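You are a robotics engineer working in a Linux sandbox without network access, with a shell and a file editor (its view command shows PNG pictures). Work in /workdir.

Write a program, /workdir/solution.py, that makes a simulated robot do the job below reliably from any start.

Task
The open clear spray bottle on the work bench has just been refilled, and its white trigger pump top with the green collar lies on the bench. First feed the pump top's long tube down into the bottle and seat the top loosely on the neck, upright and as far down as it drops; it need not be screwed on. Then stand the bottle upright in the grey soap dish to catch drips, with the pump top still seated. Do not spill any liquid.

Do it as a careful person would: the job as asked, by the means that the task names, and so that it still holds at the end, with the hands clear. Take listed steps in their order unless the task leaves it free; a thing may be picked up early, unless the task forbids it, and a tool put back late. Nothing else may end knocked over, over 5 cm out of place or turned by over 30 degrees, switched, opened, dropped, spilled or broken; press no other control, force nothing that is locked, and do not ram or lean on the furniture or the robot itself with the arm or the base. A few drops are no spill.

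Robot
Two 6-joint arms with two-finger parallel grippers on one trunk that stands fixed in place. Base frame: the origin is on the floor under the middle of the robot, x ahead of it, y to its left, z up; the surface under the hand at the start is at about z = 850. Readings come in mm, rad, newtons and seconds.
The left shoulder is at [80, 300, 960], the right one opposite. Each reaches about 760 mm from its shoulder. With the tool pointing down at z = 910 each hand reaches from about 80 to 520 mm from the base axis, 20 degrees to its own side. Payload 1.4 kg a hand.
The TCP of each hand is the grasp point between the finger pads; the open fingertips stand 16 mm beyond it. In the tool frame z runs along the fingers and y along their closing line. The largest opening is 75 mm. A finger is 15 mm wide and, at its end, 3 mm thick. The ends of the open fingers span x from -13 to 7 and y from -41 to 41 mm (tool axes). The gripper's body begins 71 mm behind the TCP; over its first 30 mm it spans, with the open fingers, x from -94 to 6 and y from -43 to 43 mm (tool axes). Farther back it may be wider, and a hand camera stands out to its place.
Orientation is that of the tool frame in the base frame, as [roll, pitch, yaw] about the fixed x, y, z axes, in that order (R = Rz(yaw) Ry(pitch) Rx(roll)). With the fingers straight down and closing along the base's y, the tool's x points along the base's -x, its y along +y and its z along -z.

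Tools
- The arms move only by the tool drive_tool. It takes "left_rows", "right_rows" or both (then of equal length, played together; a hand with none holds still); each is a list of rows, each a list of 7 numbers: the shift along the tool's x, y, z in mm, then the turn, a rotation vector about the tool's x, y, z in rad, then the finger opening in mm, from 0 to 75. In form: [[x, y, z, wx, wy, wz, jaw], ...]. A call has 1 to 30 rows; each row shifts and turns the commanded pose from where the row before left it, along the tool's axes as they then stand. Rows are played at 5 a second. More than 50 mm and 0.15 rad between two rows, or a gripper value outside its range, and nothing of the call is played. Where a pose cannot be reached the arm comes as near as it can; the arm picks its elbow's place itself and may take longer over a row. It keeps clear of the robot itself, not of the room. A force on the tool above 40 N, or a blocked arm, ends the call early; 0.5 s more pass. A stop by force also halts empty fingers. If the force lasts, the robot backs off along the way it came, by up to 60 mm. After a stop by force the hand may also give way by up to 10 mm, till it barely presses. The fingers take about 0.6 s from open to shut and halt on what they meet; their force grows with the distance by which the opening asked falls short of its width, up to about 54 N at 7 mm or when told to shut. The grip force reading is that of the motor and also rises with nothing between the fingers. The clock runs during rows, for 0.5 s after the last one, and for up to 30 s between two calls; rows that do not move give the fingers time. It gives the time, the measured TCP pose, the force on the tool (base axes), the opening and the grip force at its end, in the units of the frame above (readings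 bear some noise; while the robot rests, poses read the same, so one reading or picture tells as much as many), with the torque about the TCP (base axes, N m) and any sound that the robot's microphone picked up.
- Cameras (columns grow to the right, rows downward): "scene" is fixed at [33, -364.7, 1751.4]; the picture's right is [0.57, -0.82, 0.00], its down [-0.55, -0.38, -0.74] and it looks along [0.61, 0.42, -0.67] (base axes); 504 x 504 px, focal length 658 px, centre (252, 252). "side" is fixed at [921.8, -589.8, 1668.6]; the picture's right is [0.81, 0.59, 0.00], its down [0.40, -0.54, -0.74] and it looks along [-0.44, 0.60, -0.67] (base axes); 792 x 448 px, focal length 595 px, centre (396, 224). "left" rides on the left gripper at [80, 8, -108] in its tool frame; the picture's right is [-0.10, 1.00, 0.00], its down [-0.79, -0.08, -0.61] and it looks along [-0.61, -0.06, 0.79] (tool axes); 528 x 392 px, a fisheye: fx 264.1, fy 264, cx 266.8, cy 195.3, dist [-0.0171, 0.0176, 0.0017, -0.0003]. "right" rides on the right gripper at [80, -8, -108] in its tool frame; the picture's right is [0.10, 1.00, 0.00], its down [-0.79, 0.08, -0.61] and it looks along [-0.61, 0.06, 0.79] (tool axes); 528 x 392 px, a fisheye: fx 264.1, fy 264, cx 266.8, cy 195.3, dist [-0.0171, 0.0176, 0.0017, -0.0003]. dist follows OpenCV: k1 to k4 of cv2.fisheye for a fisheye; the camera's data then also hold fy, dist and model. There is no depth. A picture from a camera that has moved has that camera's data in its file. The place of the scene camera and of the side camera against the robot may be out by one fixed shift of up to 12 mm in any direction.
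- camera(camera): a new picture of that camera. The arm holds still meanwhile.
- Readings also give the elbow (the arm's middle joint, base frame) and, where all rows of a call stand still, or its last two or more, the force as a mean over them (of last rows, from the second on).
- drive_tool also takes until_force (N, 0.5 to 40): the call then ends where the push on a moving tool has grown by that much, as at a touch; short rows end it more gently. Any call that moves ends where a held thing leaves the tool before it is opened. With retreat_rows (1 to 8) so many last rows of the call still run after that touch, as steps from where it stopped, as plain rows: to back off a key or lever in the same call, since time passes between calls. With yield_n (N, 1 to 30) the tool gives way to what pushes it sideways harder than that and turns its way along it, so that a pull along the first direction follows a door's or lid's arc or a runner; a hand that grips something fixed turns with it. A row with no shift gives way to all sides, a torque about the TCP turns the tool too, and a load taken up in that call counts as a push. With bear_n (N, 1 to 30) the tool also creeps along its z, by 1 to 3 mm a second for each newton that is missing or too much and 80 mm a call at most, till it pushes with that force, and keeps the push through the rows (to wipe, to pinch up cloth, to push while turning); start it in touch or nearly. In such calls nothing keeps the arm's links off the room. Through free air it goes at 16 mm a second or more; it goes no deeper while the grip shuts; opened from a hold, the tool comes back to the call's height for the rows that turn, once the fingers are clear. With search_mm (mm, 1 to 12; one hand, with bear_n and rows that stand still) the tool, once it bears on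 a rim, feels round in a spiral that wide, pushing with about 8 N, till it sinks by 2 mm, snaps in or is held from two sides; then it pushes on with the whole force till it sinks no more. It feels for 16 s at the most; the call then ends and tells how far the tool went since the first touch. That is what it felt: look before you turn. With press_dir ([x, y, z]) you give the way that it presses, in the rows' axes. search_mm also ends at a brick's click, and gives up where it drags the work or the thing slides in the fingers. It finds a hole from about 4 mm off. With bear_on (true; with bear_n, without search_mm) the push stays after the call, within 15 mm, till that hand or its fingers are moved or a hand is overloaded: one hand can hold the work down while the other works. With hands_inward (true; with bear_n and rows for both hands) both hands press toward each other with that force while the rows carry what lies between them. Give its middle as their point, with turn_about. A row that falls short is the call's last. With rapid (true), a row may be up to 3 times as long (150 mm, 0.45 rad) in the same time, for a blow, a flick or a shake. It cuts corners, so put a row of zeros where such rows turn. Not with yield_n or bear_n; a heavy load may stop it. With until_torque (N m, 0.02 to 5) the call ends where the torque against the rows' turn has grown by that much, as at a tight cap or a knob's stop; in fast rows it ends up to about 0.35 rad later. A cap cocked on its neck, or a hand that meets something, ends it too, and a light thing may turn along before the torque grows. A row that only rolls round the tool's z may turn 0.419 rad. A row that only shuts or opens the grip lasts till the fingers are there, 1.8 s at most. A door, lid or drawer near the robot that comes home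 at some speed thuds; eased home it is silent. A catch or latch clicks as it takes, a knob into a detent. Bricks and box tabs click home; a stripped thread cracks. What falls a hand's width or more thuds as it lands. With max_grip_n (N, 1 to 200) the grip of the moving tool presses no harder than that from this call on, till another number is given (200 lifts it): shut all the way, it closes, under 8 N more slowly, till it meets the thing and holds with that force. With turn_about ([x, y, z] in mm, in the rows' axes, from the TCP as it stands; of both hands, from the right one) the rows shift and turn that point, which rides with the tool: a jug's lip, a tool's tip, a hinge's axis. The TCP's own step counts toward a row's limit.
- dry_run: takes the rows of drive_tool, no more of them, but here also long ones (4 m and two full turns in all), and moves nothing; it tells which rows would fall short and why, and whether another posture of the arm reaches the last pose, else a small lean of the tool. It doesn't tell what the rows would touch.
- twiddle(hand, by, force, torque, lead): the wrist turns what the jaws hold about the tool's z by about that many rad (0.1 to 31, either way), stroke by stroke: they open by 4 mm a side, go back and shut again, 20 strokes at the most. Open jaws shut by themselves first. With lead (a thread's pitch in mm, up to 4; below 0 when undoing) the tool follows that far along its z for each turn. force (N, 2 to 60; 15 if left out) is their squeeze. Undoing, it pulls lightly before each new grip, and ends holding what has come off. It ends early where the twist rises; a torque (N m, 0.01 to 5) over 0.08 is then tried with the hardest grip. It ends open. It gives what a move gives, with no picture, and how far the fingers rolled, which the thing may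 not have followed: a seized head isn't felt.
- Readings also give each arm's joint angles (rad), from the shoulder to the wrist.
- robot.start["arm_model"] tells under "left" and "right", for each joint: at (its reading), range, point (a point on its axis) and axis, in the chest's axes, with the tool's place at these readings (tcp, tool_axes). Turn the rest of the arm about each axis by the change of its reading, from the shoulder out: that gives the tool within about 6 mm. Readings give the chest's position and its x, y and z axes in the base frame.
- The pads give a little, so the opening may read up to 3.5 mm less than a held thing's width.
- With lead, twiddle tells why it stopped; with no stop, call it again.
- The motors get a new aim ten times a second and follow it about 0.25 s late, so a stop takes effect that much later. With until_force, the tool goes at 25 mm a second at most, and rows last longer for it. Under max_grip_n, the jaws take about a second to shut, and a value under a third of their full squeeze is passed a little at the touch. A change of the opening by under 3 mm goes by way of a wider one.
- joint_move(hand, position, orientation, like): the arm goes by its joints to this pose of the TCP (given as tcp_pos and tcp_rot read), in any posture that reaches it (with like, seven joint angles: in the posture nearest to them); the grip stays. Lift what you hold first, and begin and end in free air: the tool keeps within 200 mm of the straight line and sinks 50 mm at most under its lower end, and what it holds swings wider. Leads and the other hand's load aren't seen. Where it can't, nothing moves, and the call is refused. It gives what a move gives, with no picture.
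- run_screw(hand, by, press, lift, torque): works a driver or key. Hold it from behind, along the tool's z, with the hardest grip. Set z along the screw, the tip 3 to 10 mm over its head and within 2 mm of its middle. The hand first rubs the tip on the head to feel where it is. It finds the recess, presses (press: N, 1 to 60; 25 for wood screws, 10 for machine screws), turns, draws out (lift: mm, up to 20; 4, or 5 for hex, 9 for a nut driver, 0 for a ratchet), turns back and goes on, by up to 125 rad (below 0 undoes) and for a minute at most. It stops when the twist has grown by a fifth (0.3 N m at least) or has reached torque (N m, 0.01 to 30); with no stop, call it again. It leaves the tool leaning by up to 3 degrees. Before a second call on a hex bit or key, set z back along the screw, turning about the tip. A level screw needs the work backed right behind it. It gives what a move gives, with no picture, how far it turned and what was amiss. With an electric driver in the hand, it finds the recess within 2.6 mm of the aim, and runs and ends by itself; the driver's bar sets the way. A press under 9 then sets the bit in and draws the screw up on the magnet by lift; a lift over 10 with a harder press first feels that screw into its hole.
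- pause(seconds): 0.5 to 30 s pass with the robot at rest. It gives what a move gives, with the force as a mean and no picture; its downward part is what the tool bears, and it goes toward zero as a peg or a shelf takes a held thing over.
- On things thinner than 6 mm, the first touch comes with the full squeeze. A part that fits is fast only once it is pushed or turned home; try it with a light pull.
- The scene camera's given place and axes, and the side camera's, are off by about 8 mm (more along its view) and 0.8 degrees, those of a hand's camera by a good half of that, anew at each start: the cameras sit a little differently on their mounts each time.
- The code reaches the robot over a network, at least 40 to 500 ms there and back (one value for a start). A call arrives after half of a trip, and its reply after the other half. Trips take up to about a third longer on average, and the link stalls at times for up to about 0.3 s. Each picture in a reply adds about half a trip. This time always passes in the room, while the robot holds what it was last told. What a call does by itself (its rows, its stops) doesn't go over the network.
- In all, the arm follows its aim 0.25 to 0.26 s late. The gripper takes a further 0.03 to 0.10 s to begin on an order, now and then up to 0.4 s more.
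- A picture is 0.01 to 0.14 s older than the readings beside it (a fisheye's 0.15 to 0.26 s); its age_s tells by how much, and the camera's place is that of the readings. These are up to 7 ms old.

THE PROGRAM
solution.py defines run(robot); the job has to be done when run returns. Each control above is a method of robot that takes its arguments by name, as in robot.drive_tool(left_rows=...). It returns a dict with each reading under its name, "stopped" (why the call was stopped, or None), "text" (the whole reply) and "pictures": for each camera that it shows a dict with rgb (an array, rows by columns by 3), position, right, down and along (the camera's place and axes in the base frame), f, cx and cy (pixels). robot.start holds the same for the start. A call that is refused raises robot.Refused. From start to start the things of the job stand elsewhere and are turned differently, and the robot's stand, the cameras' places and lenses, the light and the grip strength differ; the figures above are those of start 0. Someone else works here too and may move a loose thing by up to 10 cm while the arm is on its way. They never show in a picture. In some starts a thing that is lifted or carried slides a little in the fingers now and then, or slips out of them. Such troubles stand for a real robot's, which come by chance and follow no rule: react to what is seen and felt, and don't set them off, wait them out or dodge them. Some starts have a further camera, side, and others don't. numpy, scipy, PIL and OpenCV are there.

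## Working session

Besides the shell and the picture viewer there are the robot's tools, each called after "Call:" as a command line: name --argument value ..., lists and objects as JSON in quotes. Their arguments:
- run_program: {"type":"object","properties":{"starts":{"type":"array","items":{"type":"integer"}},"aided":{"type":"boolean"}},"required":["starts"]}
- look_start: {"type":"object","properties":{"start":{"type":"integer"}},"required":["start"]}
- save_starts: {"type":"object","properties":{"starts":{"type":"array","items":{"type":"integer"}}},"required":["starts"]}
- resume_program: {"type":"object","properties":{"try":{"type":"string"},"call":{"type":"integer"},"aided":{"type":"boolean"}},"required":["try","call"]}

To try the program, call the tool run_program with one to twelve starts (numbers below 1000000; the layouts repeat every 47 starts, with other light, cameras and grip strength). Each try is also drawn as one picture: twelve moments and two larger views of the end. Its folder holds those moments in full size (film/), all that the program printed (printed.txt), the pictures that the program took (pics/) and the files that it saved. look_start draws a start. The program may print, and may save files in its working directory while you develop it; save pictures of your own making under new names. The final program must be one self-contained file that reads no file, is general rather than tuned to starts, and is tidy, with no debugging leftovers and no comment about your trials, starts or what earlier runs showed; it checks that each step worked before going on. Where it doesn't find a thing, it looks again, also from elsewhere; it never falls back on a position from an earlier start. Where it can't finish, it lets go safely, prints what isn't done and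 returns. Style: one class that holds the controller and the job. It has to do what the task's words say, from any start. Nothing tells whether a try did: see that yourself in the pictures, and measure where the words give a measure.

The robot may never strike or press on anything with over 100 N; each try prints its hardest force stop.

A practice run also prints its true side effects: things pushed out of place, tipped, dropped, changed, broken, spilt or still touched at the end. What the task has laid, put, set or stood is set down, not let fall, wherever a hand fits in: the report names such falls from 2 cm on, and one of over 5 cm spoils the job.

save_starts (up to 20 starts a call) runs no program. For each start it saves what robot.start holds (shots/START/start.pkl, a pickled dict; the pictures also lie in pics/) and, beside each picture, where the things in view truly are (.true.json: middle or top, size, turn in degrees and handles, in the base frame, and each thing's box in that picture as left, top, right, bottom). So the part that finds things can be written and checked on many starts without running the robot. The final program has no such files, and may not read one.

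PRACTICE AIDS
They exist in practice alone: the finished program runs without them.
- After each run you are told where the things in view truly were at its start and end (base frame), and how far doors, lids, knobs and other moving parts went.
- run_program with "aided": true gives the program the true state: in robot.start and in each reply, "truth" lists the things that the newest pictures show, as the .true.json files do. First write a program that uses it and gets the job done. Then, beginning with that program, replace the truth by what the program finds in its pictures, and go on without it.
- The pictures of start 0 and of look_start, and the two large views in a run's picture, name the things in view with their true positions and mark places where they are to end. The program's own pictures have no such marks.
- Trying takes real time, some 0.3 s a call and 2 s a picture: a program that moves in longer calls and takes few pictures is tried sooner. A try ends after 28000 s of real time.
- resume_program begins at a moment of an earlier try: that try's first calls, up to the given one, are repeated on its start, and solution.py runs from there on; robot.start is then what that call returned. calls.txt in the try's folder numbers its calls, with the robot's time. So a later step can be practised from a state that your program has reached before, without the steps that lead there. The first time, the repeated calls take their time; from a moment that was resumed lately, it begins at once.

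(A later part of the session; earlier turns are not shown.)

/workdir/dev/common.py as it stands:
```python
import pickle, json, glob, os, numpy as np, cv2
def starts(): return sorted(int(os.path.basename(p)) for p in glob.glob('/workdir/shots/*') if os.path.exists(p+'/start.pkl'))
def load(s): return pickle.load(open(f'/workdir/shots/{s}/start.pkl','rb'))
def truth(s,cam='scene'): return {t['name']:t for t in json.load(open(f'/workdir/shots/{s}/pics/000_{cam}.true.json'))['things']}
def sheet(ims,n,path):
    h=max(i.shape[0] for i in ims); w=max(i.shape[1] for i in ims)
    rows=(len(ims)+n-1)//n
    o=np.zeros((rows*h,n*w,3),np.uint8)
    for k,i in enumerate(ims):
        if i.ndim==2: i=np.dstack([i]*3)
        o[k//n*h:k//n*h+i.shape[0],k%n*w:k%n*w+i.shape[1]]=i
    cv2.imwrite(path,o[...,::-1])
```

View /workdir/dev/a.png

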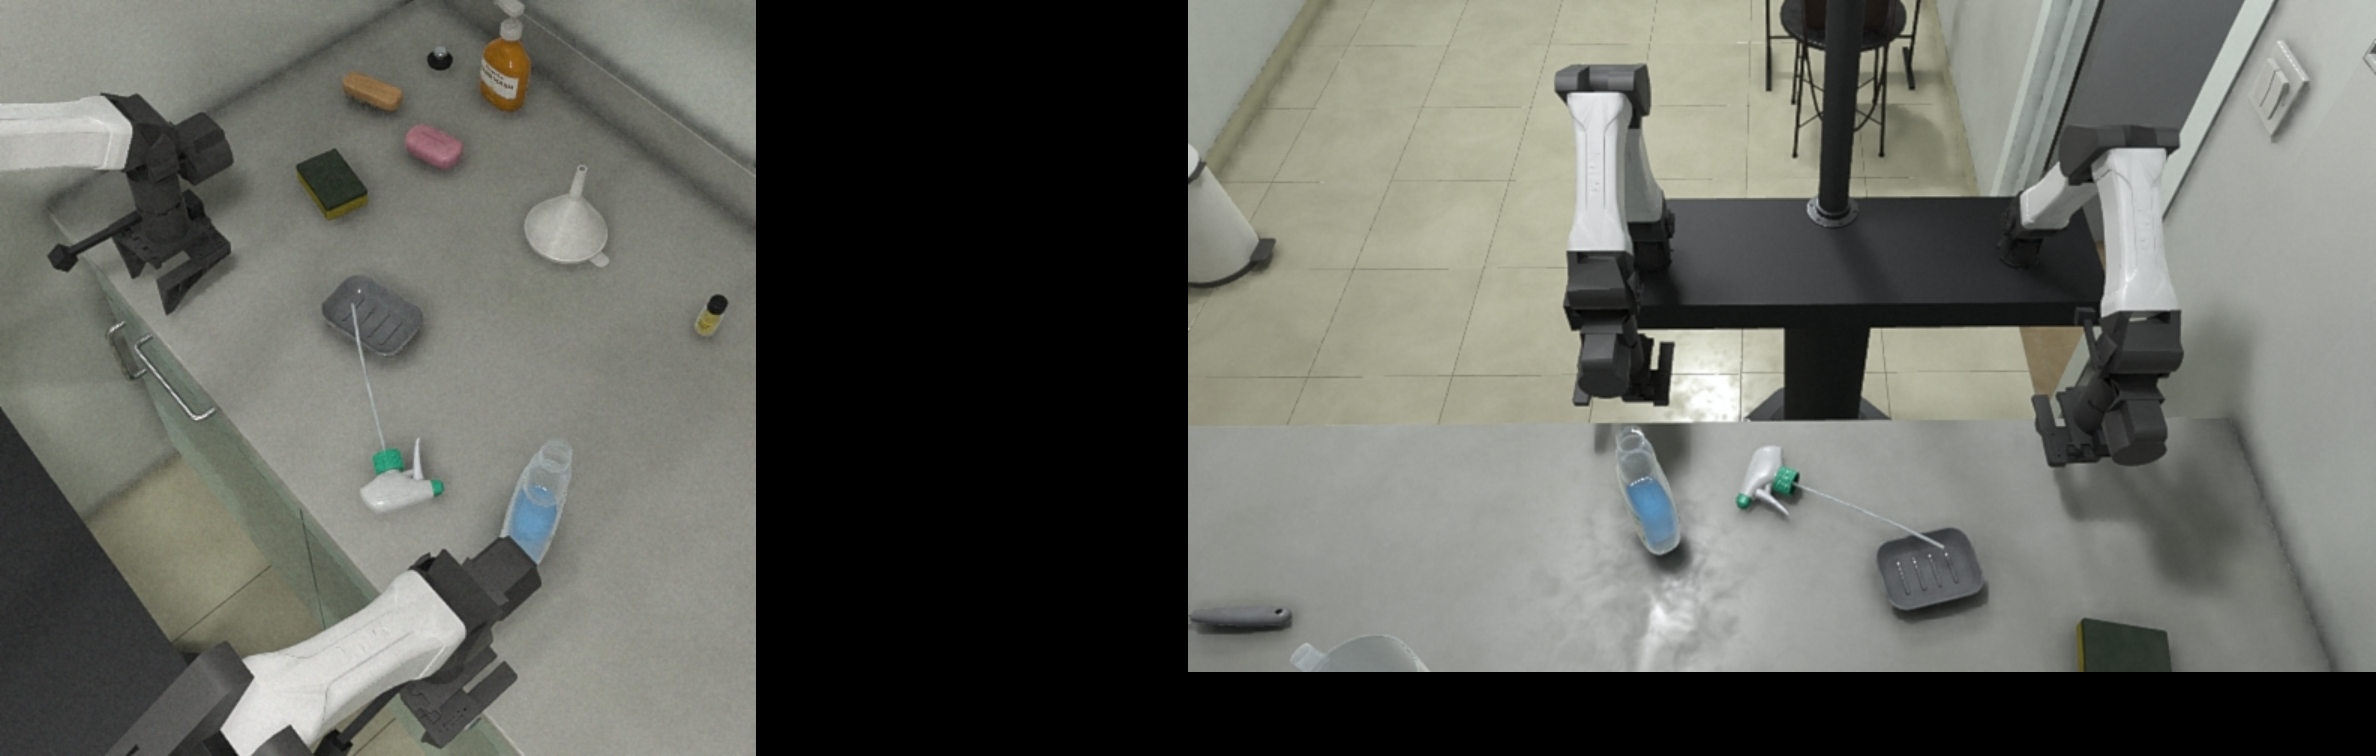

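```bash
cd /workdir/dev; python3 -c "
from common import *
import collections
c=collections.Counter()
for s in starts():
    d=load(s); t=truth(s)
    for k in d['pictures']: t.update(truth(s,k))
    print(s,t.get('left bench drawer',{}).get('handles'),t.get('left bench drawer',{}).get('axis'),d['left_tcp_pos'],d['right_tcp_pos']) if s<47 and s%2 else 0
    c.update(t.keys())
print(c)
for k in ['left','right']:
  for n,t in truth(0,k).items(): print(k,n,t.get('box'))
"
cat > base.py <<'E'
import pickle, time
import numpy as np, cv2
from scipy.spatial.transform import Rotation as Rot

BENCH = 850.0
SIDE = {'left': 1.0, 'right': -1.0}

def aim(heading, pitch, roll=0.0):
    """Tool axes for fingers that point along a heading, pitched down and rolled (degrees)."""
    return Rot.from_euler('ZYZ', [heading, 90 + pitch, roll], degrees=True).as_matrix()

def ik(hand, p, R):
    w = np.asarray(p) + R @ [-44.0, 0, -166.4] - [60, 300 * SIDE[hand], 960]
    az = np.arctan2(w[1], w[0])
    A = Rot.from_euler('z', -az).as_matrix() @ R
    yaw = np.arcsin(np.clip(A[1, 2], -1, 1))
    lean = np.arctan2(A[0, 2], A[2, 2])
    if lean < -1: lean += 2*np.pi
    roll = np.arctan2(A[1, 0], A[1, 1])
    r, z = np.hypot(w[0], w[1]) - 20 - 74 * np.sin(lean), w[2] - 74 * np.cos(lean)
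    d = np.hypot(r, z)
    c = (d * d - 264.0**2 - 252.3**2) / (2 * 264.0 * 252.3)
    if abs(c) > 1: return None
    bend = np.arccos(c)
    q2 = np.arctan2(r, z) - np.arctan2(252.3 * np.sin(bend), 264 + 252.3 * c)
    q3 = bend + 0.2401
    return np.array([az, q2, q3, lean - q2 - q3, yaw, roll])
LO = np.array([-2.5, -1.536, 0.24, -1.536, -1.536, -2.059]); HI = np.array([2.5, 2.059, 3.054, 1.536, 1.536, 2.059])
def margin(hand, p, R):
    q = ik(hand, p, R)
    return -1 if q is None else float(np.minimum(q - LO, HI - q).min())

class Dev:
    def __init__(s, robot):
        s.r = robot; s.last = robot.start; s.log = [('start', {}, robot.start)]
        s.cmd = {h: s.pose(h) for h in SIDE}; s.jaw = {h: 75.0 for h in SIDE}
    def pose(s, h):
        return np.array(s.last[h + '_tcp_pos'], float), Rot.from_euler('xyz', s.last[h + '_tcp_rot']).as_matrix()
    def call(s, name, **k):
        o = getattr(s.r, name)(**k)
        if 'left_tcp_pos' in o: s.last = o
        s.log.append((name, k, o))
        if o.get('stopped'): print('  STOPPED', name, o['stopped'])
        return o
    def rows(s, h, p, R, jaw, step=30, turn=0.12, n=None):
        p0, R0 = s.cmd[h]; p = np.asarray(p, float)
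        w = Rot.from_matrix(R0.T @ R).as_rotvec()
        n = n or max(1, int(np.ceil(max(np.linalg.norm(p - p0) / step, np.linalg.norm(w) / turn))))
        out = []
        for i in range(n):
            Ri = R0 @ Rot.from_rotvec(w * i / n).as_matrix()
            out.append([*map(float, Ri.T @ (p - p0) / n), *map(float, w / n), float(jaw)])
        s.cmd[h] = (p, R)
        return out
    def move(s, h, p, R=None, jaw=None, step=30, turn=0.12, still=0, **k):
        if R is None: R = s.cmd[h][1]
        if jaw is not None: s.jaw[h] = jaw
        rows = s.rows(h, p, R, s.jaw[h], step, turn) + [[0,0,0,0,0,0,s.jaw[h]]] * still
        for i in range(0, len(rows), 30):
            o = s.call('drive_tool', **{h + '_rows': rows[i:i + 30]}, **k)
        s.report(h); return o
    def report(s, h):
        p, R = s.pose(h); pc, Rc = s.cmd[h]
        print(len(s.log)-1, h, 't', s.last['clock'], 'cmd', pc.round(1), 'err', (p - pc).round(1), np.degrees(Rot.from_matrix(R @ Rc.T).as_rotvec()).round(1), 'F', s.last[h + '_force'], 'gap', s.last[h+'_finger_gap'], s.last[h+'_grip_force'])
    def cam(s, c): return s.call('camera', camera=c)
    def truth(s):
        t = {}
        for _, _, o in s.log:
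            x = o.get('truth')
            if x:
                for a in (x['things'] if isinstance(x, dict) else x): t[a['name']] = a
        return t
    def save(s): pickle.dump(s.log, open('log.pkl', 'wb'))
E
python3 -c "
from base import *
from common import *
d=load(0)
for h in SIDE:
    print(ik(h,d[h+'_tcp_pos'],Rot.from_euler('xyz',d[h+'_tcp_rot']).as_matrix()),d[h+'_joint angles'])
print(aim(0,90).round(2))
for p,R in [([380,-220,1100],aim(20,65)),([330,-250,1150],aim(20,55)),([512,-290,1000],aim(-90,90)),([512,-290,900],aim(-90,90)),([549,-130,900],aim(-90,90)),([549,-130,900],aim(-90,79)),([449,-130,900],aim(-90,79)),([449,-130,1000],aim(-90,79)),([500,-50,1330],aim(30,0))]:
    print(p,ik('right',p,R),margin('right',p,R))
"
cat > e1.py <<'E'
def run(robot):
    d = Dev(robot)
    try:
        print(type(robot.start.get('truth')), str(robot.start.get('truth'))[:600])
        o = d.move('right', [398, -300, 1000]); print(o['text']); print(o.keys(), o['pictures'].keys())
        d.move('right', [398, -300, 1000]); d.move('right', [398, -300, 1000])
        d.move('left', [398, 300, 1000])
        d.move('right', [350, -240, 1100], aim(15, 62)); d.move('left', [350, 200, 1100], aim(-25, 62))
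        for c in ['right', 'left', 'scene', 'side']: o = d.cam(c)
        print(o['text']); print(o.keys())
        d.move('right', [450, -280, 1000], aim(0, 80)); d.cam('right')
        d.move('right', [500, -280, 1000], aim(-90, 85)); d.cam('right')
        d.move('right', [450, -250, 1100], aim(12, 30)); d.cam('right')
        d.move('right', [560, -195, 1060], aim(12, 20)); d.cam('right')
        d.move('right', [640, -180, 1040], aim(12, 10)); d.cam('right')
        d.move('left', [560, 80, 1000], aim(-24, 50)); d.cam('left')
        d.move('left', [600, -30, 1060], aim(-40, 10)); d.cam('left')
        d.cam('scene'); d.cam('side')
    finally: d.save()
E
cat base.py e1.py > ../solution.py
```

```text
1 [[306.0, 307.0, 740.0]] [-1.0, 0.0, 0.0] [397.4, 300.8, 885.8] [307.8, -298.3, 885.1]
3 [[406.0, 407.0, 740.0]] [-1.0, 0.0, 0.0] [394.0, 300.7, 889.5] [397.8, -303.4, 884.2]
5 [[356.0, 307.0, 740.0]] [-1.0, 0.0, 0.0] [397.9, 299.8, 885.5] [397.4, -302.9, 884.4]
7 [[356.0, 357.0, 740.0]] [-1.0, 0.0, 0.0] [396.0, 300.6, 884.4] [397.6, -299.9, 884.1]
9 [[406.0, 407.0, 740.0]] [-1.0, 0.0, 0.0] [397.3, 303.1, 884.2] [399.2, -302.7, 884.3]
11 [[406.0, 307.0, 740.0]] [-1.0, 0.0, 0.0] [397.2, 299.8, 884.9] [303.4, -300.1, 884.1]
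13 [[356.0, 307.0, 740.0]] [-1.0, 0.0, 0.0] [397.2, 301.2, 885.0] [306.7, -300.0, 884.8]
17 [[356.0, 307.0, 740.0]] [-1.0, 0.0, 0.0] [397.9, 302.9, 886.1] [397.3, -299.5, 885.0]
19 [[356.0, 257.0, 740.0]] [-1.0, 0.0, 0.0] [399.1, 303.1, 884.7] [393.5, -299.2, 884.4]
21 [[306.0, 307.0, 740.0]] [-1.0, 0.0, 0.0] [395.9, 302.4, 885.1] [306.9, -300.0, 884.9]
23 [[406.0, 407.0, 740.0]] [-1.0, 0.0, 0.0] [397.2, 301.9, 885.2] [397.9, -301.4, 884.5]
25 [[356.0, 307.0, 740.0]] [-1.0, 0.0, 0.0] [398.2, 302.6, 885.3] [396.7, -302.8, 884.3]
27 [[356.0, 257.0, 740.0]] [-1.0, 0.0, 0.0] [398.1, 298.4, 885.5] [306.5, -300.0, 884.5]
29 [[456.0, 357.0, 740.0]] [-1.0, 0.0, 0.0] [396.8, 299.3, 886.2] [398.6, -302.8, 885.4]
31 [[306.0, 307.0, 740.0]] [-1.0, 0.0, 0.0] [396.3, 302.3, 885.3] [306.4, -299.5, 884.6]
33 [[306.0, 257.0, 740.0]] [-1.0, 0.0, 0.0] [397.5, 297.5, 885.7] [306.3, -300.3, 884.4]
35 [[256.0, 307.0, 740.0]] [-1.0, 0.0, 0.0] [397.4, 298.9, 885.1] [397.9, -297.1, 884.3]
37 [[306.0, 307.0, 740.0]] [-1.0, 0.0, 0.0] [394.5, 302.5, 887.2] [306.3, -301.2, 884.3]
39 [[306.0, 357.0, 740.0]] [-1.0, 0.0, 0.0] [393.7, 299.2, 888.6] [398.7, -303.3, 885.8]
41 [[256.0, 307.0, 740.0]] [-1.0, 0.0, 0.0] [397.6, 297.8, 886.2] [303.3, -298.5, 884.8]
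43 [[456.0, 357.0, 740.0]] [-1.0, 0.0, 0.0] [398.3, 303.1, 886.9] [398.4, -301.2, 885.8]
45 [[306.0, 307.0, 740.0]] [-1.0, 0.0, 0.0] [396.9, 300.7, 885.0] [305.8, -300.3, 884.2]
Counter({'spray head': 54, 'spray bottle': 54, 'soap dish': 54, 'middle bench drawer': 54, 'trigger': 53, 'scouring sponge': 53, 'left bench drawer': 52, 'spray nozzle': 46, 'measuring jug': 43, 'bar of soap': 26, 'nail brush': 24, 'bottle brush': 12, 'right bench drawer': 9, 'oil vial': 4, 'vial cap': 4, 'utility room light switch': 1})
left spray head [-32, 253, 33, 305]
left spray bottle [-22, 296, 144, 482]
left soap dish [102, 331, 158, 372]
left trigger [-31, 260, -19, 276]
left spray nozzle None
left middle bench drawer [-36, 129, 76, 186]
left left bench drawer [49, 75, 464, 150]
left scouring sponge None
left measuring jug [-24, 299, 45, 393]
right spray head [205, 257, 453, 311]
right spray bottle [296, 349, 396, 493]
right soap dish [378, 319, 451, 363]
right trigger [232, 266, 288, 289]
right spray nozzle [207, 258, 228, 272]
right middle bench drawer [59, 80, 492, 146]
right left bench drawer [456, 117, 569, 172]
right scouring sponge [491, 292, 539, 334]
right measuring jug [35, 299, 171, 423]
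[-1.00617782e-04  4.68065750e-01  1.62558229e+00  1.04290848e+00
  6.56509424e-03  5.49208551e-03] [0.0, 0.468, 0.0, 1.627, 1.042, 1.578, -0.005]
[-0.00288559  0.46702536  1.62813236  1.04240992 -0.00557468 -0.00447828] [-0.003, 0.468, 0.0, 1.628, 1.044, 1.576, -0.005]
[[-1.  0.  0.]
 [ 0.  1.  0.]
 [-0.  0. -1.]]
[380, -220, 1100] [ 0.23441937  0.0879376   1.2560371   1.36380302  0.04836448 -0.1039862 ] 0.17219698217968848
[330, -250, 1150] [ 0.13771458 -0.17669868  1.33745922  1.38049845  0.12061786 -0.17397676] 0.15550155211054095
[512, -290, 1000] [-7.50798455e-02  9.68807276e-01  2.96605053e-01  1.87618032e+00
 -1.22119676e-16  1.49571648e+00] -0.34018032436820933
[512, -290, 900] [-7.50798455e-02  7.56694716e-01  1.10002347e+00  1.28487447e+00
 -1.22119676e-16  1.49571648e+00] 0.2511255324281858
[549, -130, 900] None -1
[549, -130, 900] None -1
[449, -130, 900] [ 0.38704666  0.62648552  1.29691346  1.2914323  -0.17762703  1.96436762] 0.09463238269234187
[449, -130, 1000] [ 0.38704666  0.68196882  0.80381708  1.72904539 -0.17762703  1.96436762] -0.19304538662171122
[500, -50, 1330] [5.13313147e-01 1.74471258e-01 9.79839536e-01 4.16485533e-01
 1.02856286e-02 4.21969492e-17] 0.7398395356015957
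```

```bash
cd /workdir/dev; sed -i "s/d.move('right', \[450, -280, 1000\], aim(0, 80))/d.move('right', [470, -280, 980], aim(0, 70))/; s/d.move('right', \[500, -280, 1000\], aim(-90, 85))/d.move('right', [480, -280, 980], aim(0, 70, 90))/" e1.py; python3 -c "
from base import *
print(aim(0,70,90).round(2), ik('right',[480,-280,980],aim(0,70,90)),ik('right',[398,-300,1000],aim(0,90)))"; cat base.py e1.py > ../solution.py
```

```text
[[-0.    0.94  0.34]
 [ 1.    0.    0.  ]
 [-0.    0.34 -0.94]] [-0.06600369  0.25464006  1.59418552  0.94440122  0.02256012  1.50876262] [0.         0.44316753 1.20087183 1.49755329 0.         0.        ]
```

Call:
run_program --starts '[0]' --aided true

```text
start 0: the program ran to its end; ended at 33 s after 26 calls; force stops 0; side effects: none; picture: runs/004_start0/film.png
truly, at the start (base frame, mm): spray head middle [512.0, -205.0, 883.0], turned -91.0 degrees; spray bottle middle [735.0, -159.0, 969.0], turned -121.0 degrees; soap dish middle [735.0, 2.0, 862.0], turned 143.0 degrees; trigger middle [511.0, -298.0, 868.0], turned to -0.0 degrees (shut 0.0, open 19.0); spray nozzle middle [511.0, -332.0, 859.0], turned to 90.0 degrees (shut 0.0, open 90.0); middle bench drawer middle [571.0, -270.0, 712.0], slid to 0.0 (shut 0.0, open 340.0); left bench drawer middle [571.0, 257.0, 712.0], slid to 0.0 (shut 0.0, open 340.0); scouring sponge middle [700.0, 300.0, 865.0]; measuring jug middle [754.0, -520.0, 922.0], turned -120.0 degrees
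truly, at the end (base frame, mm): spray head middle [512.0, -205.0, 883.0], turned -91.0 degrees; spray bottle middle [735.0, -159.0, 969.0], turned -121.0 degrees; soap dish middle [735.0, 2.0, 862.0], turned 143.0 degrees; trigger middle [511.0, -298.0, 868.0], turned to -0.0 degrees (shut 0.0, open 19.0); spray nozzle middle [511.0, -332.0, 859.0], turned to 90.0 degrees (shut 0.0, open 90.0); vial cap middle [920.0, -200.0, 904.0], turned -90.0 degrees; oil vial middle [920.0, -200.0, 879.0], turned -90.0 degrees; funnel middle [900.0, 20.0, 912.0], turned -90.0 degrees; measuring jug middle [754.0, -520.0, 922.0], turned -120.0 degrees; scouring sponge middle [700.0, 300.0, 865.0]; plastic tumbler middle [933.0, -380.0, 896.0], turned -90.0 degrees; bar of soap middle [860.0, 260.0, 865.0], turned -75.0 degrees; left bench drawer middle [571.0, 257.0, 712.0], slid to 0.0 (shut 0.0, open 340.0)
truly, parts that move: trigger turns from 0 (shut) to 19 (open) degrees: -0 at the start, -0 to -0 on the way, -0 at the end; spray nozzle turns from 0 (shut) to 90 (open) degrees: 90 at the start, 90 to 90 on the way, 90 at the end; middle bench drawer slides from 0 (shut) to 340 (open) mm: 0 at the start, 0 to 0 on the way, 0 at the end; left bench drawer slides from 0 (shut) to 340 (open) mm: 0 at the start, 0 to 0 on the way, 0 at the end
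, 0.007, 3.137]
left_force: [0.4, -0.7, -0.5]
left_ft_torque: [0.0, 0.0, 0.03]
left_finger_gap: 75.1
left_grip_force: 0.1
left_joint angles: [0.0, 0.468, 0.0, 1.627, 1.04, 1.58, -0.005]
left_elbow: [199.0, 299.8, 1195.8]
right_tcp_pos: [397.8, -301.5, 997.3]
right_tcp_rot: [-3.136, 0.0, -3.138]
right_force: [-2.4, -1.4, -3.0]
right_ft_torque: [-0.01, -0.04, 0.05]
right_finger_gap: 75.1
right_grip_force: 0.0
right_joint angles: [-0.002, 0.442, 0.0, 1.215, 1.487, 1.576, -0.003]
right_elbow: [193.0, -299.9, 1199.0]
right joints allow a turn about the tool's z of: [2.094, -2.094]
chest position: [-0.0, -0.1, 960.3]
chest axes: [[1.0, 0.0, 0.0], [0.0, 1.0, 0.0], [0.0, 0.0, 1.0]]
dict_keys(['stopped', 'text', 'clock', 'left_tcp_pos', 'left_tcp_rot', 'left_force', 'left_ft_torque', 'left_finger_gap', 'left_grip_force', 'left_joint angles', 'left_elbow', 'right_tcp_pos', 'right_tcp_rot', 'right_force', 'right_ft_torque', 'right_finger_gap', 'right_grip_force', 'right_joint angles', 'right_elbow', "right joints allow a turn about the tool's z of", 'chest position', 'chest axes', 'truth', 'pictures']) dict_keys([])
2 right t 2.5 cmd [ 398. -300. 1000.] err [-0.1 -1.5 -2.6] [-0.   0.2  0.1] F [-1.7, -0.2, -0.9] gap 75.1 0.1
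3 right t 3.5 cmd [ 398. -300. 1000.] err [-0.1 -1.5 -2.5] [-0.   0.2  0.1] F [-1.6, -0.6, -1.2] gap 75.1 0.1
4 left t 5.0 cmd [ 398.  300. 1000.] err [-1.3  0.6 -0.4] [ 0.1 -0.  -0.1] F [-6.2, 0.5, -3.2] gap 75.1 0.1
5 right t 6.8 cmd [ 350. -240. 1100.] err [-0.1 -0.9 -0.8] [-0.1  0.6 -0.4] F [3.9, -0.2, 3.3] gap 75.1 0.0
6 left t 8.8 cmd [ 350.  200. 1100.] err [ 0.1  2.4 -0.8] [0.3 0.4 0.8] F [2.1, 0.1, 1.9] gap 75.1 0.1
taken
dict_keys(['stopped', 'text', 'taken', 'truth', 'pictures'])
11 right t 12.6 cmd [ 470. -280.  980.] err [-3.9  2.   0.8] [0.2 0.5 0.8] F [-4.2, 0.2, -1.7] gap 75.1 0.2
13 right t 16.8 cmd [ 480. -280.  980.] err [-1.   1.5 -3.6] [-0.2  0.8  0.5] F [1.5, -0.4, 0.3] gap 75.1 0.0
15 right t 21.2 cmd [ 450. -250. 1100.] err [ 0.8 -1.8 -1.3] [ 0.1  0.4 -0.6] F [4.8, -0.6, 4.0] gap 75.1 0.0
17 right t 23.4 cmd [ 560. -195. 1060.] err [-4.4 -2.3 -2.8] [-0.5  0.7  0.4] F [-5.5, -1.1, -2.0] gap 75.1 0.0
19 right t 25.2 cmd [ 640. -180. 1040.] err [-3.4 -1.2 -1.2] [-0.1  0.7 -0. ] F [-7.6, -1.4, -0.8] gap 75.1 0.0
21 left t 28.4 cmd [ 560.   80. 1000.] err [-1.8  2.6  2.3] [-0.1  0.  -0. ] F [-5.5, 2.4, -2.8] gap 75.1 0.1
23 left t 31.0 cmd [ 600.  -30. 1060.] err [-0.3  4.3  9.9] [-0.3 -0.6  0.6] F [2.1, -1.6, 2.6] gap 75.1 0.0
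```

```bash
cd /workdir/dev; ls ../runs/004_start0 ../runs/004_start0/pics; head -c 900 ../runs/004_start0/printed.txt; cat >> common.py <<'E'
def runlog(name):
    p=glob.glob(f'/workdir/runs/{name}*/log.pkl'); return pickle.load(open(sorted(p)[-1],'rb'))
def pics(log): return [(i,c,p) for i,(n,k,o) in enumerate(log) for c,p in o.get('pictures',{}).items()]
def label(im,t):
    im=np.ascontiguousarray(im).copy(); cv2.putText(im,str(t),(5,20),0,0.6,(255,255,0),2); return im
E
python3 -c "
from common import *
L=runlog('004'); P=pics(L)[4:]
sheet([label(p['rgb'],f'{i}{c}') for i,c,p in P if c in('left','right')],3,'a.png')
"
```

```text
../runs/004_start0:
calls.txt
film
film.png
log.pkl
pics
printed.txt
solution.py

../runs/004_start0/pics:
000_left.json
000_left.png
000_right.json
000_right.png
000_scene.json
000_scene.png
000_side.json
000_side.png
008_right.json
008_right.png
009_left.json
009_left.png
010_scene.json
010_scene.png
011_side.json
011_side.png
013_right.json
013_right.png
016_right.json
016_right.png
018_right.json
018_right.png
021_right.json
021_right.png
023_right.json
023_right.png
025_left.json
025_left.png
028_left.json
028_left.png
029_scene.json
029_scene.png
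030_side.json
030_side.png
<class 'list'> [{'name': 'spray head', 'centre': [512.0, -205.0, 883.0], 'size': [81.0, 34.0, 275.0], 'yaw': -91.0, 'tilt': 79, 'foot_top_z': [818.0, 949.0]}, {'name': 'spray bottle', 'centre': [735.0, -159.0, 969.0], 'size': [95.0, 53.0, 238.0], 'yaw': -121.0, 'tilt': 0, 'foot_top_z': [850.0, 1088.0]}, {'name': 'soap dish', 'centre': [735.0, 2.0, 862.0], 'size': [125.0, 90.0, 24.0], 'yaw': 143.0, 'tilt': 0, 'foot_top_z': [850.0, 874.0]}, {'name': 'trigger', 'centre': [511.0, -298.0, 868.0], 'handles': [[511.0, -283.0, 858.0]], 'moves': 'turns', 'axis': [1.0, -0.01, 0.0], 'pivot': [511.0, -321.0, 875.0], 'no
1 right t 1.5 cmd [ 398. -300. 1000.] err [-0.2 -1.5 -2.7] [-0.   0.2  0.1] F [-2.4, -1.4, -3.0] gap 75.1 0.0
clock: 1.5
left_tcp_pos: [398.7, 301.3, 884.6]
left_tcp_rot: [3.133, 0.007, 3.137]
left_force: [0.4, -0.7, -0.5]
left_ft_torque: [0.0, 0.0, 0.03]
left_finger_gap: 75.1
left_g
```

View /workdir/dev/a.png

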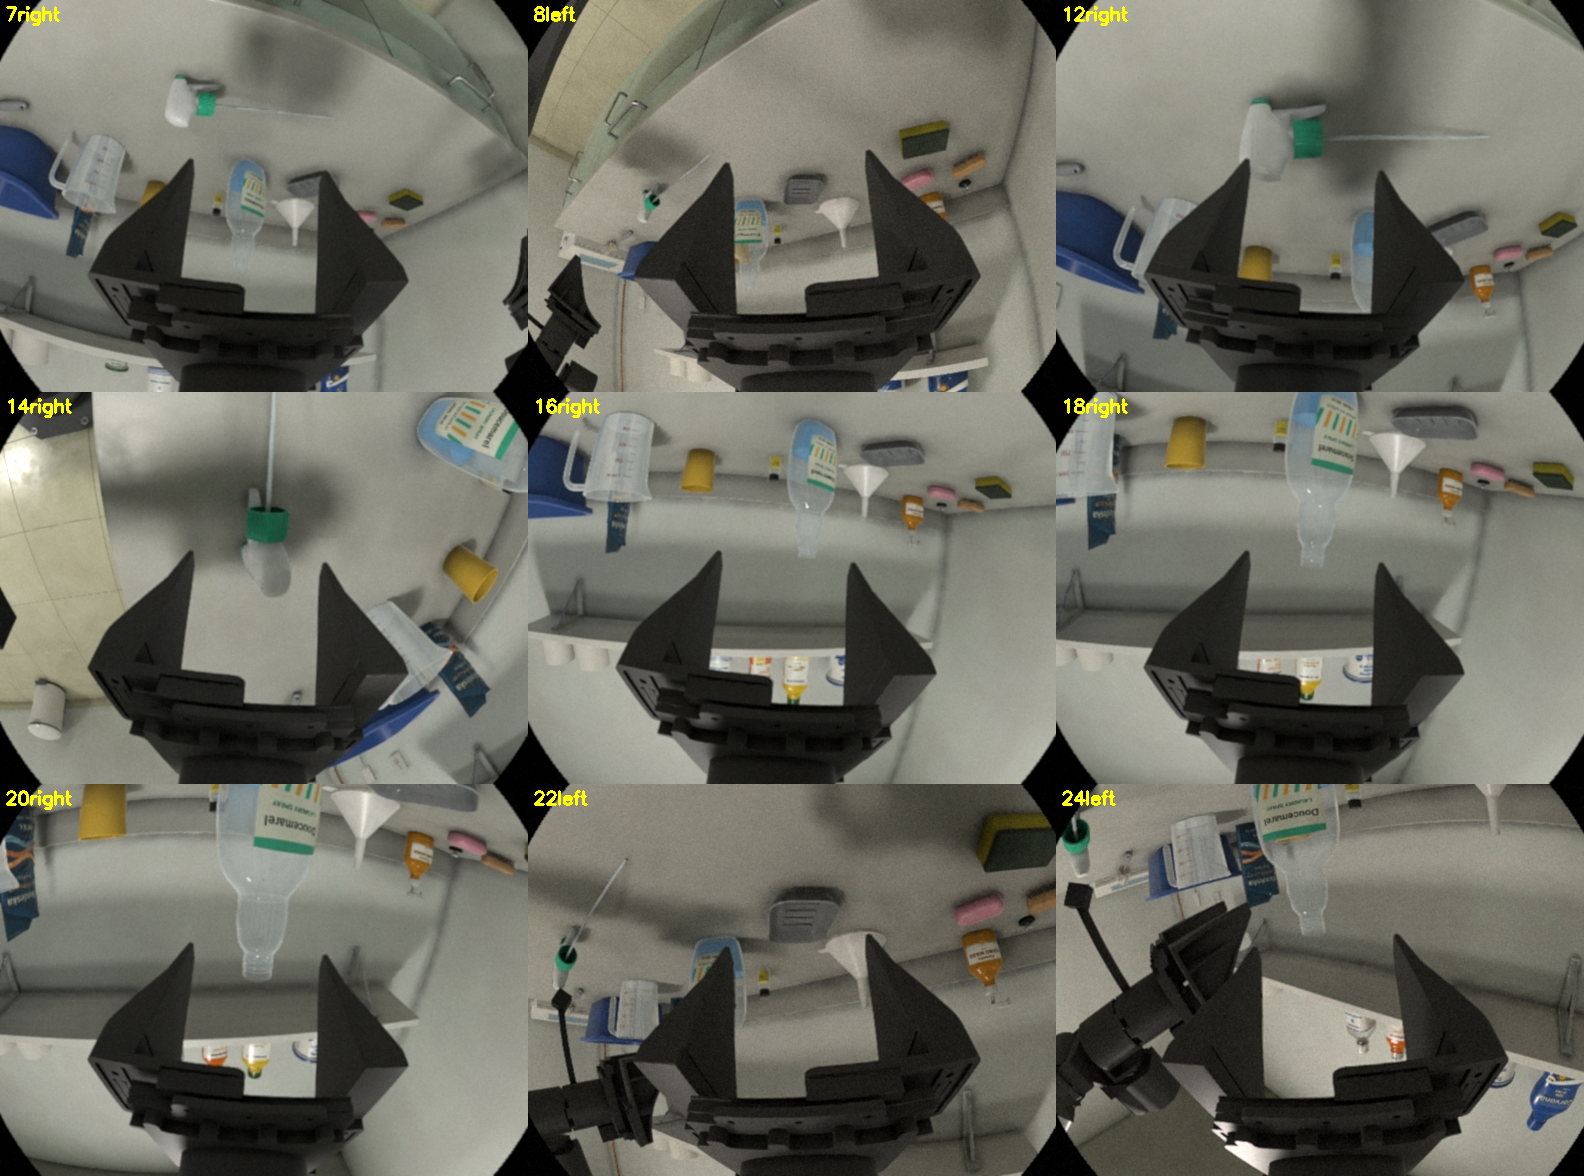

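```bash
cd /workdir/dev; cat >> common.py <<'E'
from scipy.spatial.transform import Rotation as Rot
from scipy.optimize import least_squares
def camR(p): 
    return Rot.from_matrix(np.array([p['right'],p['down'],p['along']]).T).as_matrix()
def proj(p,X,R=None,t=None):
    R=camR(p) if R is None else R; t=p['position'] if t is None else t
    c=(np.asarray(X,float)-t)@R
    if 'dist' in p:
        r=np.hypot(c[...,0],c[...,1])+1e-9; th=np.arctan2(r,c[...,2]); k=p['dist']
        d=th*(1+k[0]*th**2+k[1]*th**4+k[2]*th**6+k[3]*th**8)/r
    else: d=1/c[...,2]
    return np.stack([p['cx']+p['f']*d*c[...,0],p['cy']+p.get('fy',p['f'])*d*c[...,1]],-1)
E
python3 -c "
from common import *
L=runlog('004')
for i in (7,8,16): 
  print(i)
  for t in L[i][2]['truth']: print(t)
"; cat ../runs/004_start0/calls.txt | head -20
```

```text
7
{'name': 'spray head', 'centre': [512.0, -205.0, 883.0], 'size': [81.0, 34.0, 275.0], 'yaw': -91.0, 'tilt': 79, 'foot_top_z': [818.0, 949.0]}
{'name': 'spray bottle', 'centre': [735.0, -159.0, 969.0], 'size': [95.0, 53.0, 238.0], 'yaw': -121.0, 'tilt': 0, 'foot_top_z': [850.0, 1088.0]}
{'name': 'soap dish', 'centre': [735.0, 2.0, 862.0], 'size': [125.0, 90.0, 24.0], 'yaw': 143.0, 'tilt': 0, 'foot_top_z': [850.0, 874.0]}
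{'name': 'trigger', 'centre': [511.0, -298.0, 868.0], 'handles': [[511.0, -283.0, 858.0]], 'moves': 'turns', 'axis': [1.0, -0.01, 0.0], 'pivot': [511.0, -321.0, 875.0], 'now': -0.0, 'shut_open': [0.0, 19.0]}
{'name': 'spray nozzle', 'centre': [511.0, -332.0, 859.0], 'handles': [[511.0, -332.0, 858.0]], 'moves': 'turns', 'axis': [0.0, -0.19, -0.98], 'pivot': [511.0, -331.0, 866.0], 'now': 90.0, 'shut_open': [0.0, 90.0]}
{'name': 'scouring sponge', 'centre': [700.0, 300.0, 865.0], 'corners': [[740.0, 341.0, 866.0], [677.0, 352.0, 864.0], [660.0, 259.0, 866.0], [723.0, 248.0, 864.0]], 'top_z': 880.0}
{'name': 'left bench drawer', 'centre': [571.0, 257.0, 712.0], 'handles': [[356.0, 257.0, 740.0]], 'moves': 'slides', 'axis': [-1.0, 0.0, 0.0], 'now': 0.0, 'shut_open': [0.0, 340.0]}
{'name': 'middle bench drawer', 'centre': [571.0, -270.0, 712.0], 'handles': [[356.0, -270.0, 740.0]], 'moves': 'slides', 'axis': [-1.0, 0.0, 0.0], 'now': 0.0, 'shut_open': [0.0, 340.0]}
8
{'name': 'spray head', 'centre': [512.0, -205.0, 883.0], 'size': [81.0, 34.0, 275.0], 'yaw': -91.0, 'tilt': 79, 'foot_top_z': [818.0, 949.0]}
{'name': 'spray bottle', 'centre': [735.0, -159.0, 969.0], 'size': [95.0, 53.0, 238.0], 'yaw': -121.0, 'tilt': 0, 'foot_top_z': [850.0, 1088.0]}
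{'name': 'soap dish', 'centre': [735.0, 2.0, 862.0], 'size': [125.0, 90.0, 24.0], 'yaw': 143.0, 'tilt': 0, 'foot_top_z': [850.0, 874.0]}
{'name': 'trigger', 'centre': [511.0, -298.0, 868.0], 'handles': [[511.0, -283.0, 858.0]], 'moves': 'turns', 'axis': [1.0, -0.01, 0.0], 'pivot': [511.0, -321.0, 875.0], 'now': -0.0, 'shut_open': [0.0, 19.0]}
{'name': 'spray nozzle', 'centre': [511.0, -332.0, 859.0], 'handles': [[511.0, -332.0, 858.0]], 'moves': 'turns', 'axis': [0.0, -0.19, -0.98], 'pivot': [511.0, -331.0, 866.0], 'now': 90.0, 'shut_open': [0.0, 90.0]}
{'name': 'scouring sponge', 'centre': [700.0, 300.0, 865.0], 'corners': [[740.0, 341.0, 866.0], [677.0, 352.0, 864.0], [660.0, 259.0, 866.0], [723.0, 248.0, 864.0]], 'top_z': 880.0}
{'name': 'left bench drawer', 'centre': [571.0, 257.0, 712.0], 'handles': [[356.0, 257.0, 740.0]], 'moves': 'slides', 'axis': [-1.0, 0.0, 0.0], 'now': 0.0, 'shut_open': [0.0, 340.0]}
{'name': 'middle bench drawer', 'centre': [571.0, -270.0, 712.0], 'handles': [[356.0, -270.0, 740.0]], 'moves': 'slides', 'axis': [-1.0, 0.0, 0.0], 'now': 0.0, 'shut_open': [0.0, 340.0]}
16
{'name': 'spray head', 'centre': [512.0, -205.0, 883.0], 'size': [81.0, 34.0, 275.0], 'yaw': -91.0, 'tilt': 79, 'foot_top_z': [818.0, 949.0]}
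{'name': 'spray bottle', 'centre': [735.0, -159.0, 969.0], 'size': [95.0, 53.0, 238.0], 'yaw': -121.0, 'tilt': 0, 'foot_top_z': [850.0, 1088.0]}
{'name': 'soap dish', 'centre': [735.0, 2.0, 862.0], 'size': [125.0, 90.0, 24.0], 'yaw': 143.0, 'tilt': 0, 'foot_top_z': [850.0, 874.0]}
{'name': 'trigger', 'centre': [511.0, -298.0, 868.0], 'handles': [[511.0, -283.0, 858.0]], 'moves': 'turns', 'axis': [1.0, -0.01, 0.0], 'pivot': [511.0, -321.0, 875.0], 'now': -0.0, 'shut_open': [0.0, 19.0]}
{'name': 'spray nozzle', 'centre': [511.0, -332.0, 859.0], 'handles': [[511.0, -332.0, 858.0]], 'moves': 'turns', 'axis': [0.0, -0.19, -0.98], 'pivot': [511.0, -331.0, 866.0], 'now': 90.0, 'shut_open': [0.0, 90.0]}
{'name': 'middle bench drawer', 'centre': [571.0, -270.0, 712.0], 'handles': [[356.0, -270.0, 740.0]], 'moves': 'slides', 'axis': [-1.0, 0.0, 0.0], 'now': 0.0, 'shut_open': [0.0, 340.0]}
{'name': 'scouring sponge', 'centre': [700.0, 300.0, 865.0], 'corners': [[740.0, 341.0, 866.0], [677.0, 352.0, 864.0], [660.0, 259.0, 866.0], [723.0, 248.0, 864.0]], 'top_z': 880.0}
{'name': 'measuring jug', 'centre': [754.0, -520.0, 922.0], 'size': [173.0, 120.0, 145.0], 'yaw': -120.0, 'tilt': 0, 'foot_top_z': [850.0, 995.0], 'handles': [[713.0, -589.0, 930.0]]}
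{'name': 'left bench drawer', 'centre': [571.0, 257.0, 712.0], 'handles': [[356.0, 257.0, 740.0]], 'moves': 'slides', 'axis': [-1.0, 0.0, 0.0], 'now': 0.0, 'shut_open': [0.0, 340.0]}
1 1.5 s drive_tool
2 2.5 s drive_tool
3 3.5 s drive_tool
4 5.0 s drive_tool
5 6.8 s drive_tool
6 8.8 s drive_tool
7 9.1 s camera
8 9.5 s camera
9 10.0 s camera
10 10.4 s camera
11 12.6 s drive_tool
12 12.8 s camera
13 16.8 s drive_tool
14 17.0 s camera
15 21.2 s drive_tool
16 21.5 s camera
17 23.4 s drive_tool
18 23.7 s camera
19 25.2 s drive_tool
20 25.5 s camera
```

```bash
cd /workdir/dev; cat > t1.py <<'E'
from common import *
L=runlog('004'); P=pics(L)[4:]
pts={'noz':[511,-332,859],'bt':[735,-159,1088],'bb':[735,-159,850],'dish':[735,2,868],'sp':[700,300,872],'vial':[920,-200,904],'fun':[900,20,974],'tum':[933,-380,896],'soap':[860,260,865]}
ims=[]
for i,c,p in P:
    im=label(p['rgb'],f'{i}{c}')
    for k,x in pts.items():
        u=proj(p,x); cv2.drawMarker(im,(int(round(u[0])),int(round(u[1]))),(255,0,0),0,7,1)
    if c in('left','right'): ims.append(im)
sheet(ims,3,'a.png')
E
python3 t1.py
```

```text
(no output)
```

View /workdir/dev/a.png

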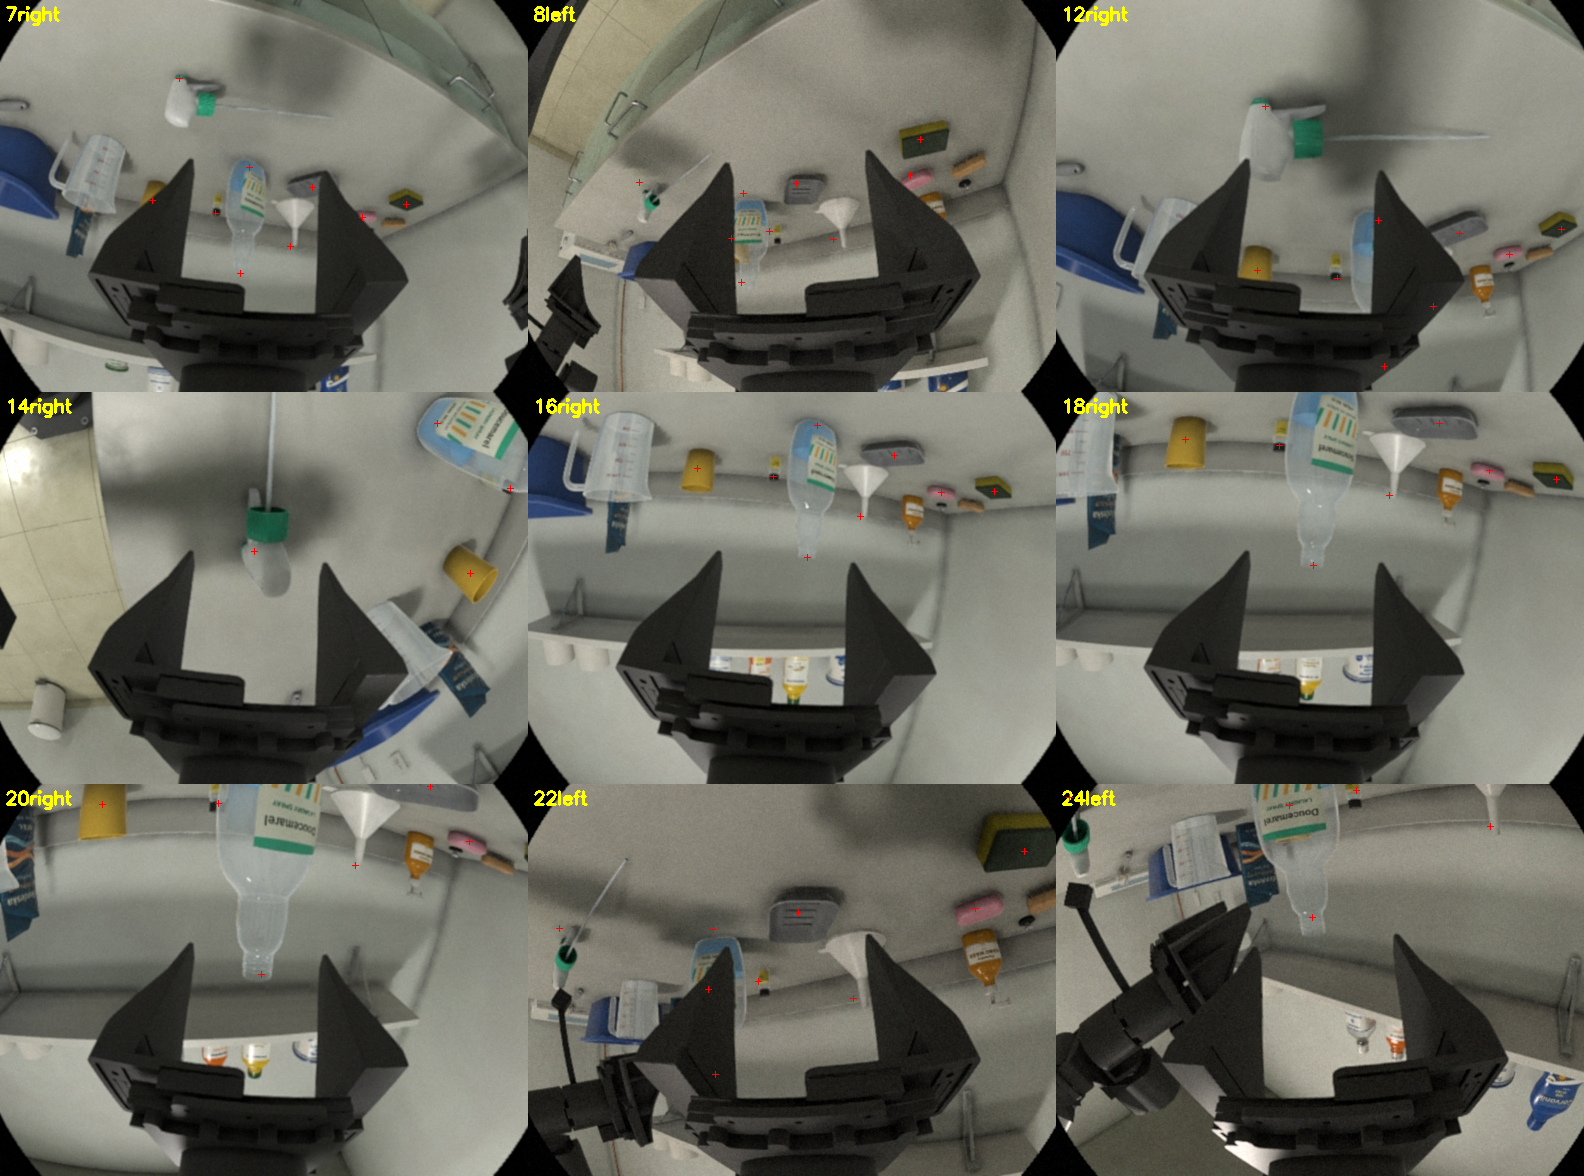

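```bash
cd /workdir/dev; cat >> common.py <<'E'
def rectify(p,o,a,b,ar,br,s,R=None,t=None,grid=10):
    A,B=np.meshgrid(np.arange(ar[0],ar[1],1/s),np.arange(br[1],br[0],-1/s))
    u=proj(p,np.asarray(o)+A[...,None]*np.asarray(a)+B[...,None]*np.asarray(b),R,t).astype(np.float32)
    im=cv2.remap(p['rgb'],u[...,0],u[...,1],cv2.INTER_CUBIC)
    if grid:
        for x in range(int(np.ceil(ar[0]/grid))*grid,ar[1],grid):
            cv2.putText(im,str(x),(int((x-ar[0])*s)-8,10),0,0.3,(255,0,0))
            for y in range(int(np.ceil(br[0]/grid))*grid,br[1],grid):
                cv2.circle(im,(int((x-ar[0])*s),int((br[1]-y)*s)),1,(255,0,0),-1)
        for y in range(int(np.ceil(br[0]/grid))*grid,br[1],grid): cv2.putText(im,str(y),(0,int((br[1]-y)*s)+3),0,0.3,(255,0,0))
    return im
E
cat > t1.py <<'E'
from common import *
L=runlog('004')
p=L[12][2]['pictures']['right']
a=rectify(p,[512,-208,881],[0,-.19,-.98],[0,-.98,.19],(-60,70),(-150,150),3.5)
p=load(27)['pictures']['scene']
x=np.array([.89,-.44,-.09]);y=np.array([.03,-.14,.99]);z=np.cross(x,y)
b=rectify(p,[511,-15,877],x,z,(-60,70),(-150,150),3.5)
p=L[16][2]['pictures']['right']
c=rectify(p,[735,-159,850],[.3,-.954,0],[0,0,1],(-60,70),(-20,280),3.5)
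p=L[20][2]['pictures']['right']
d=rectify(p,[735,-162,850],[.22,-.975,0],[0,0,1],(-60,70),(-20,280),3.5)
sheet([a,b,c,d],4,'a.png')
E
python3 t1.py
```

```text
(no output)
```

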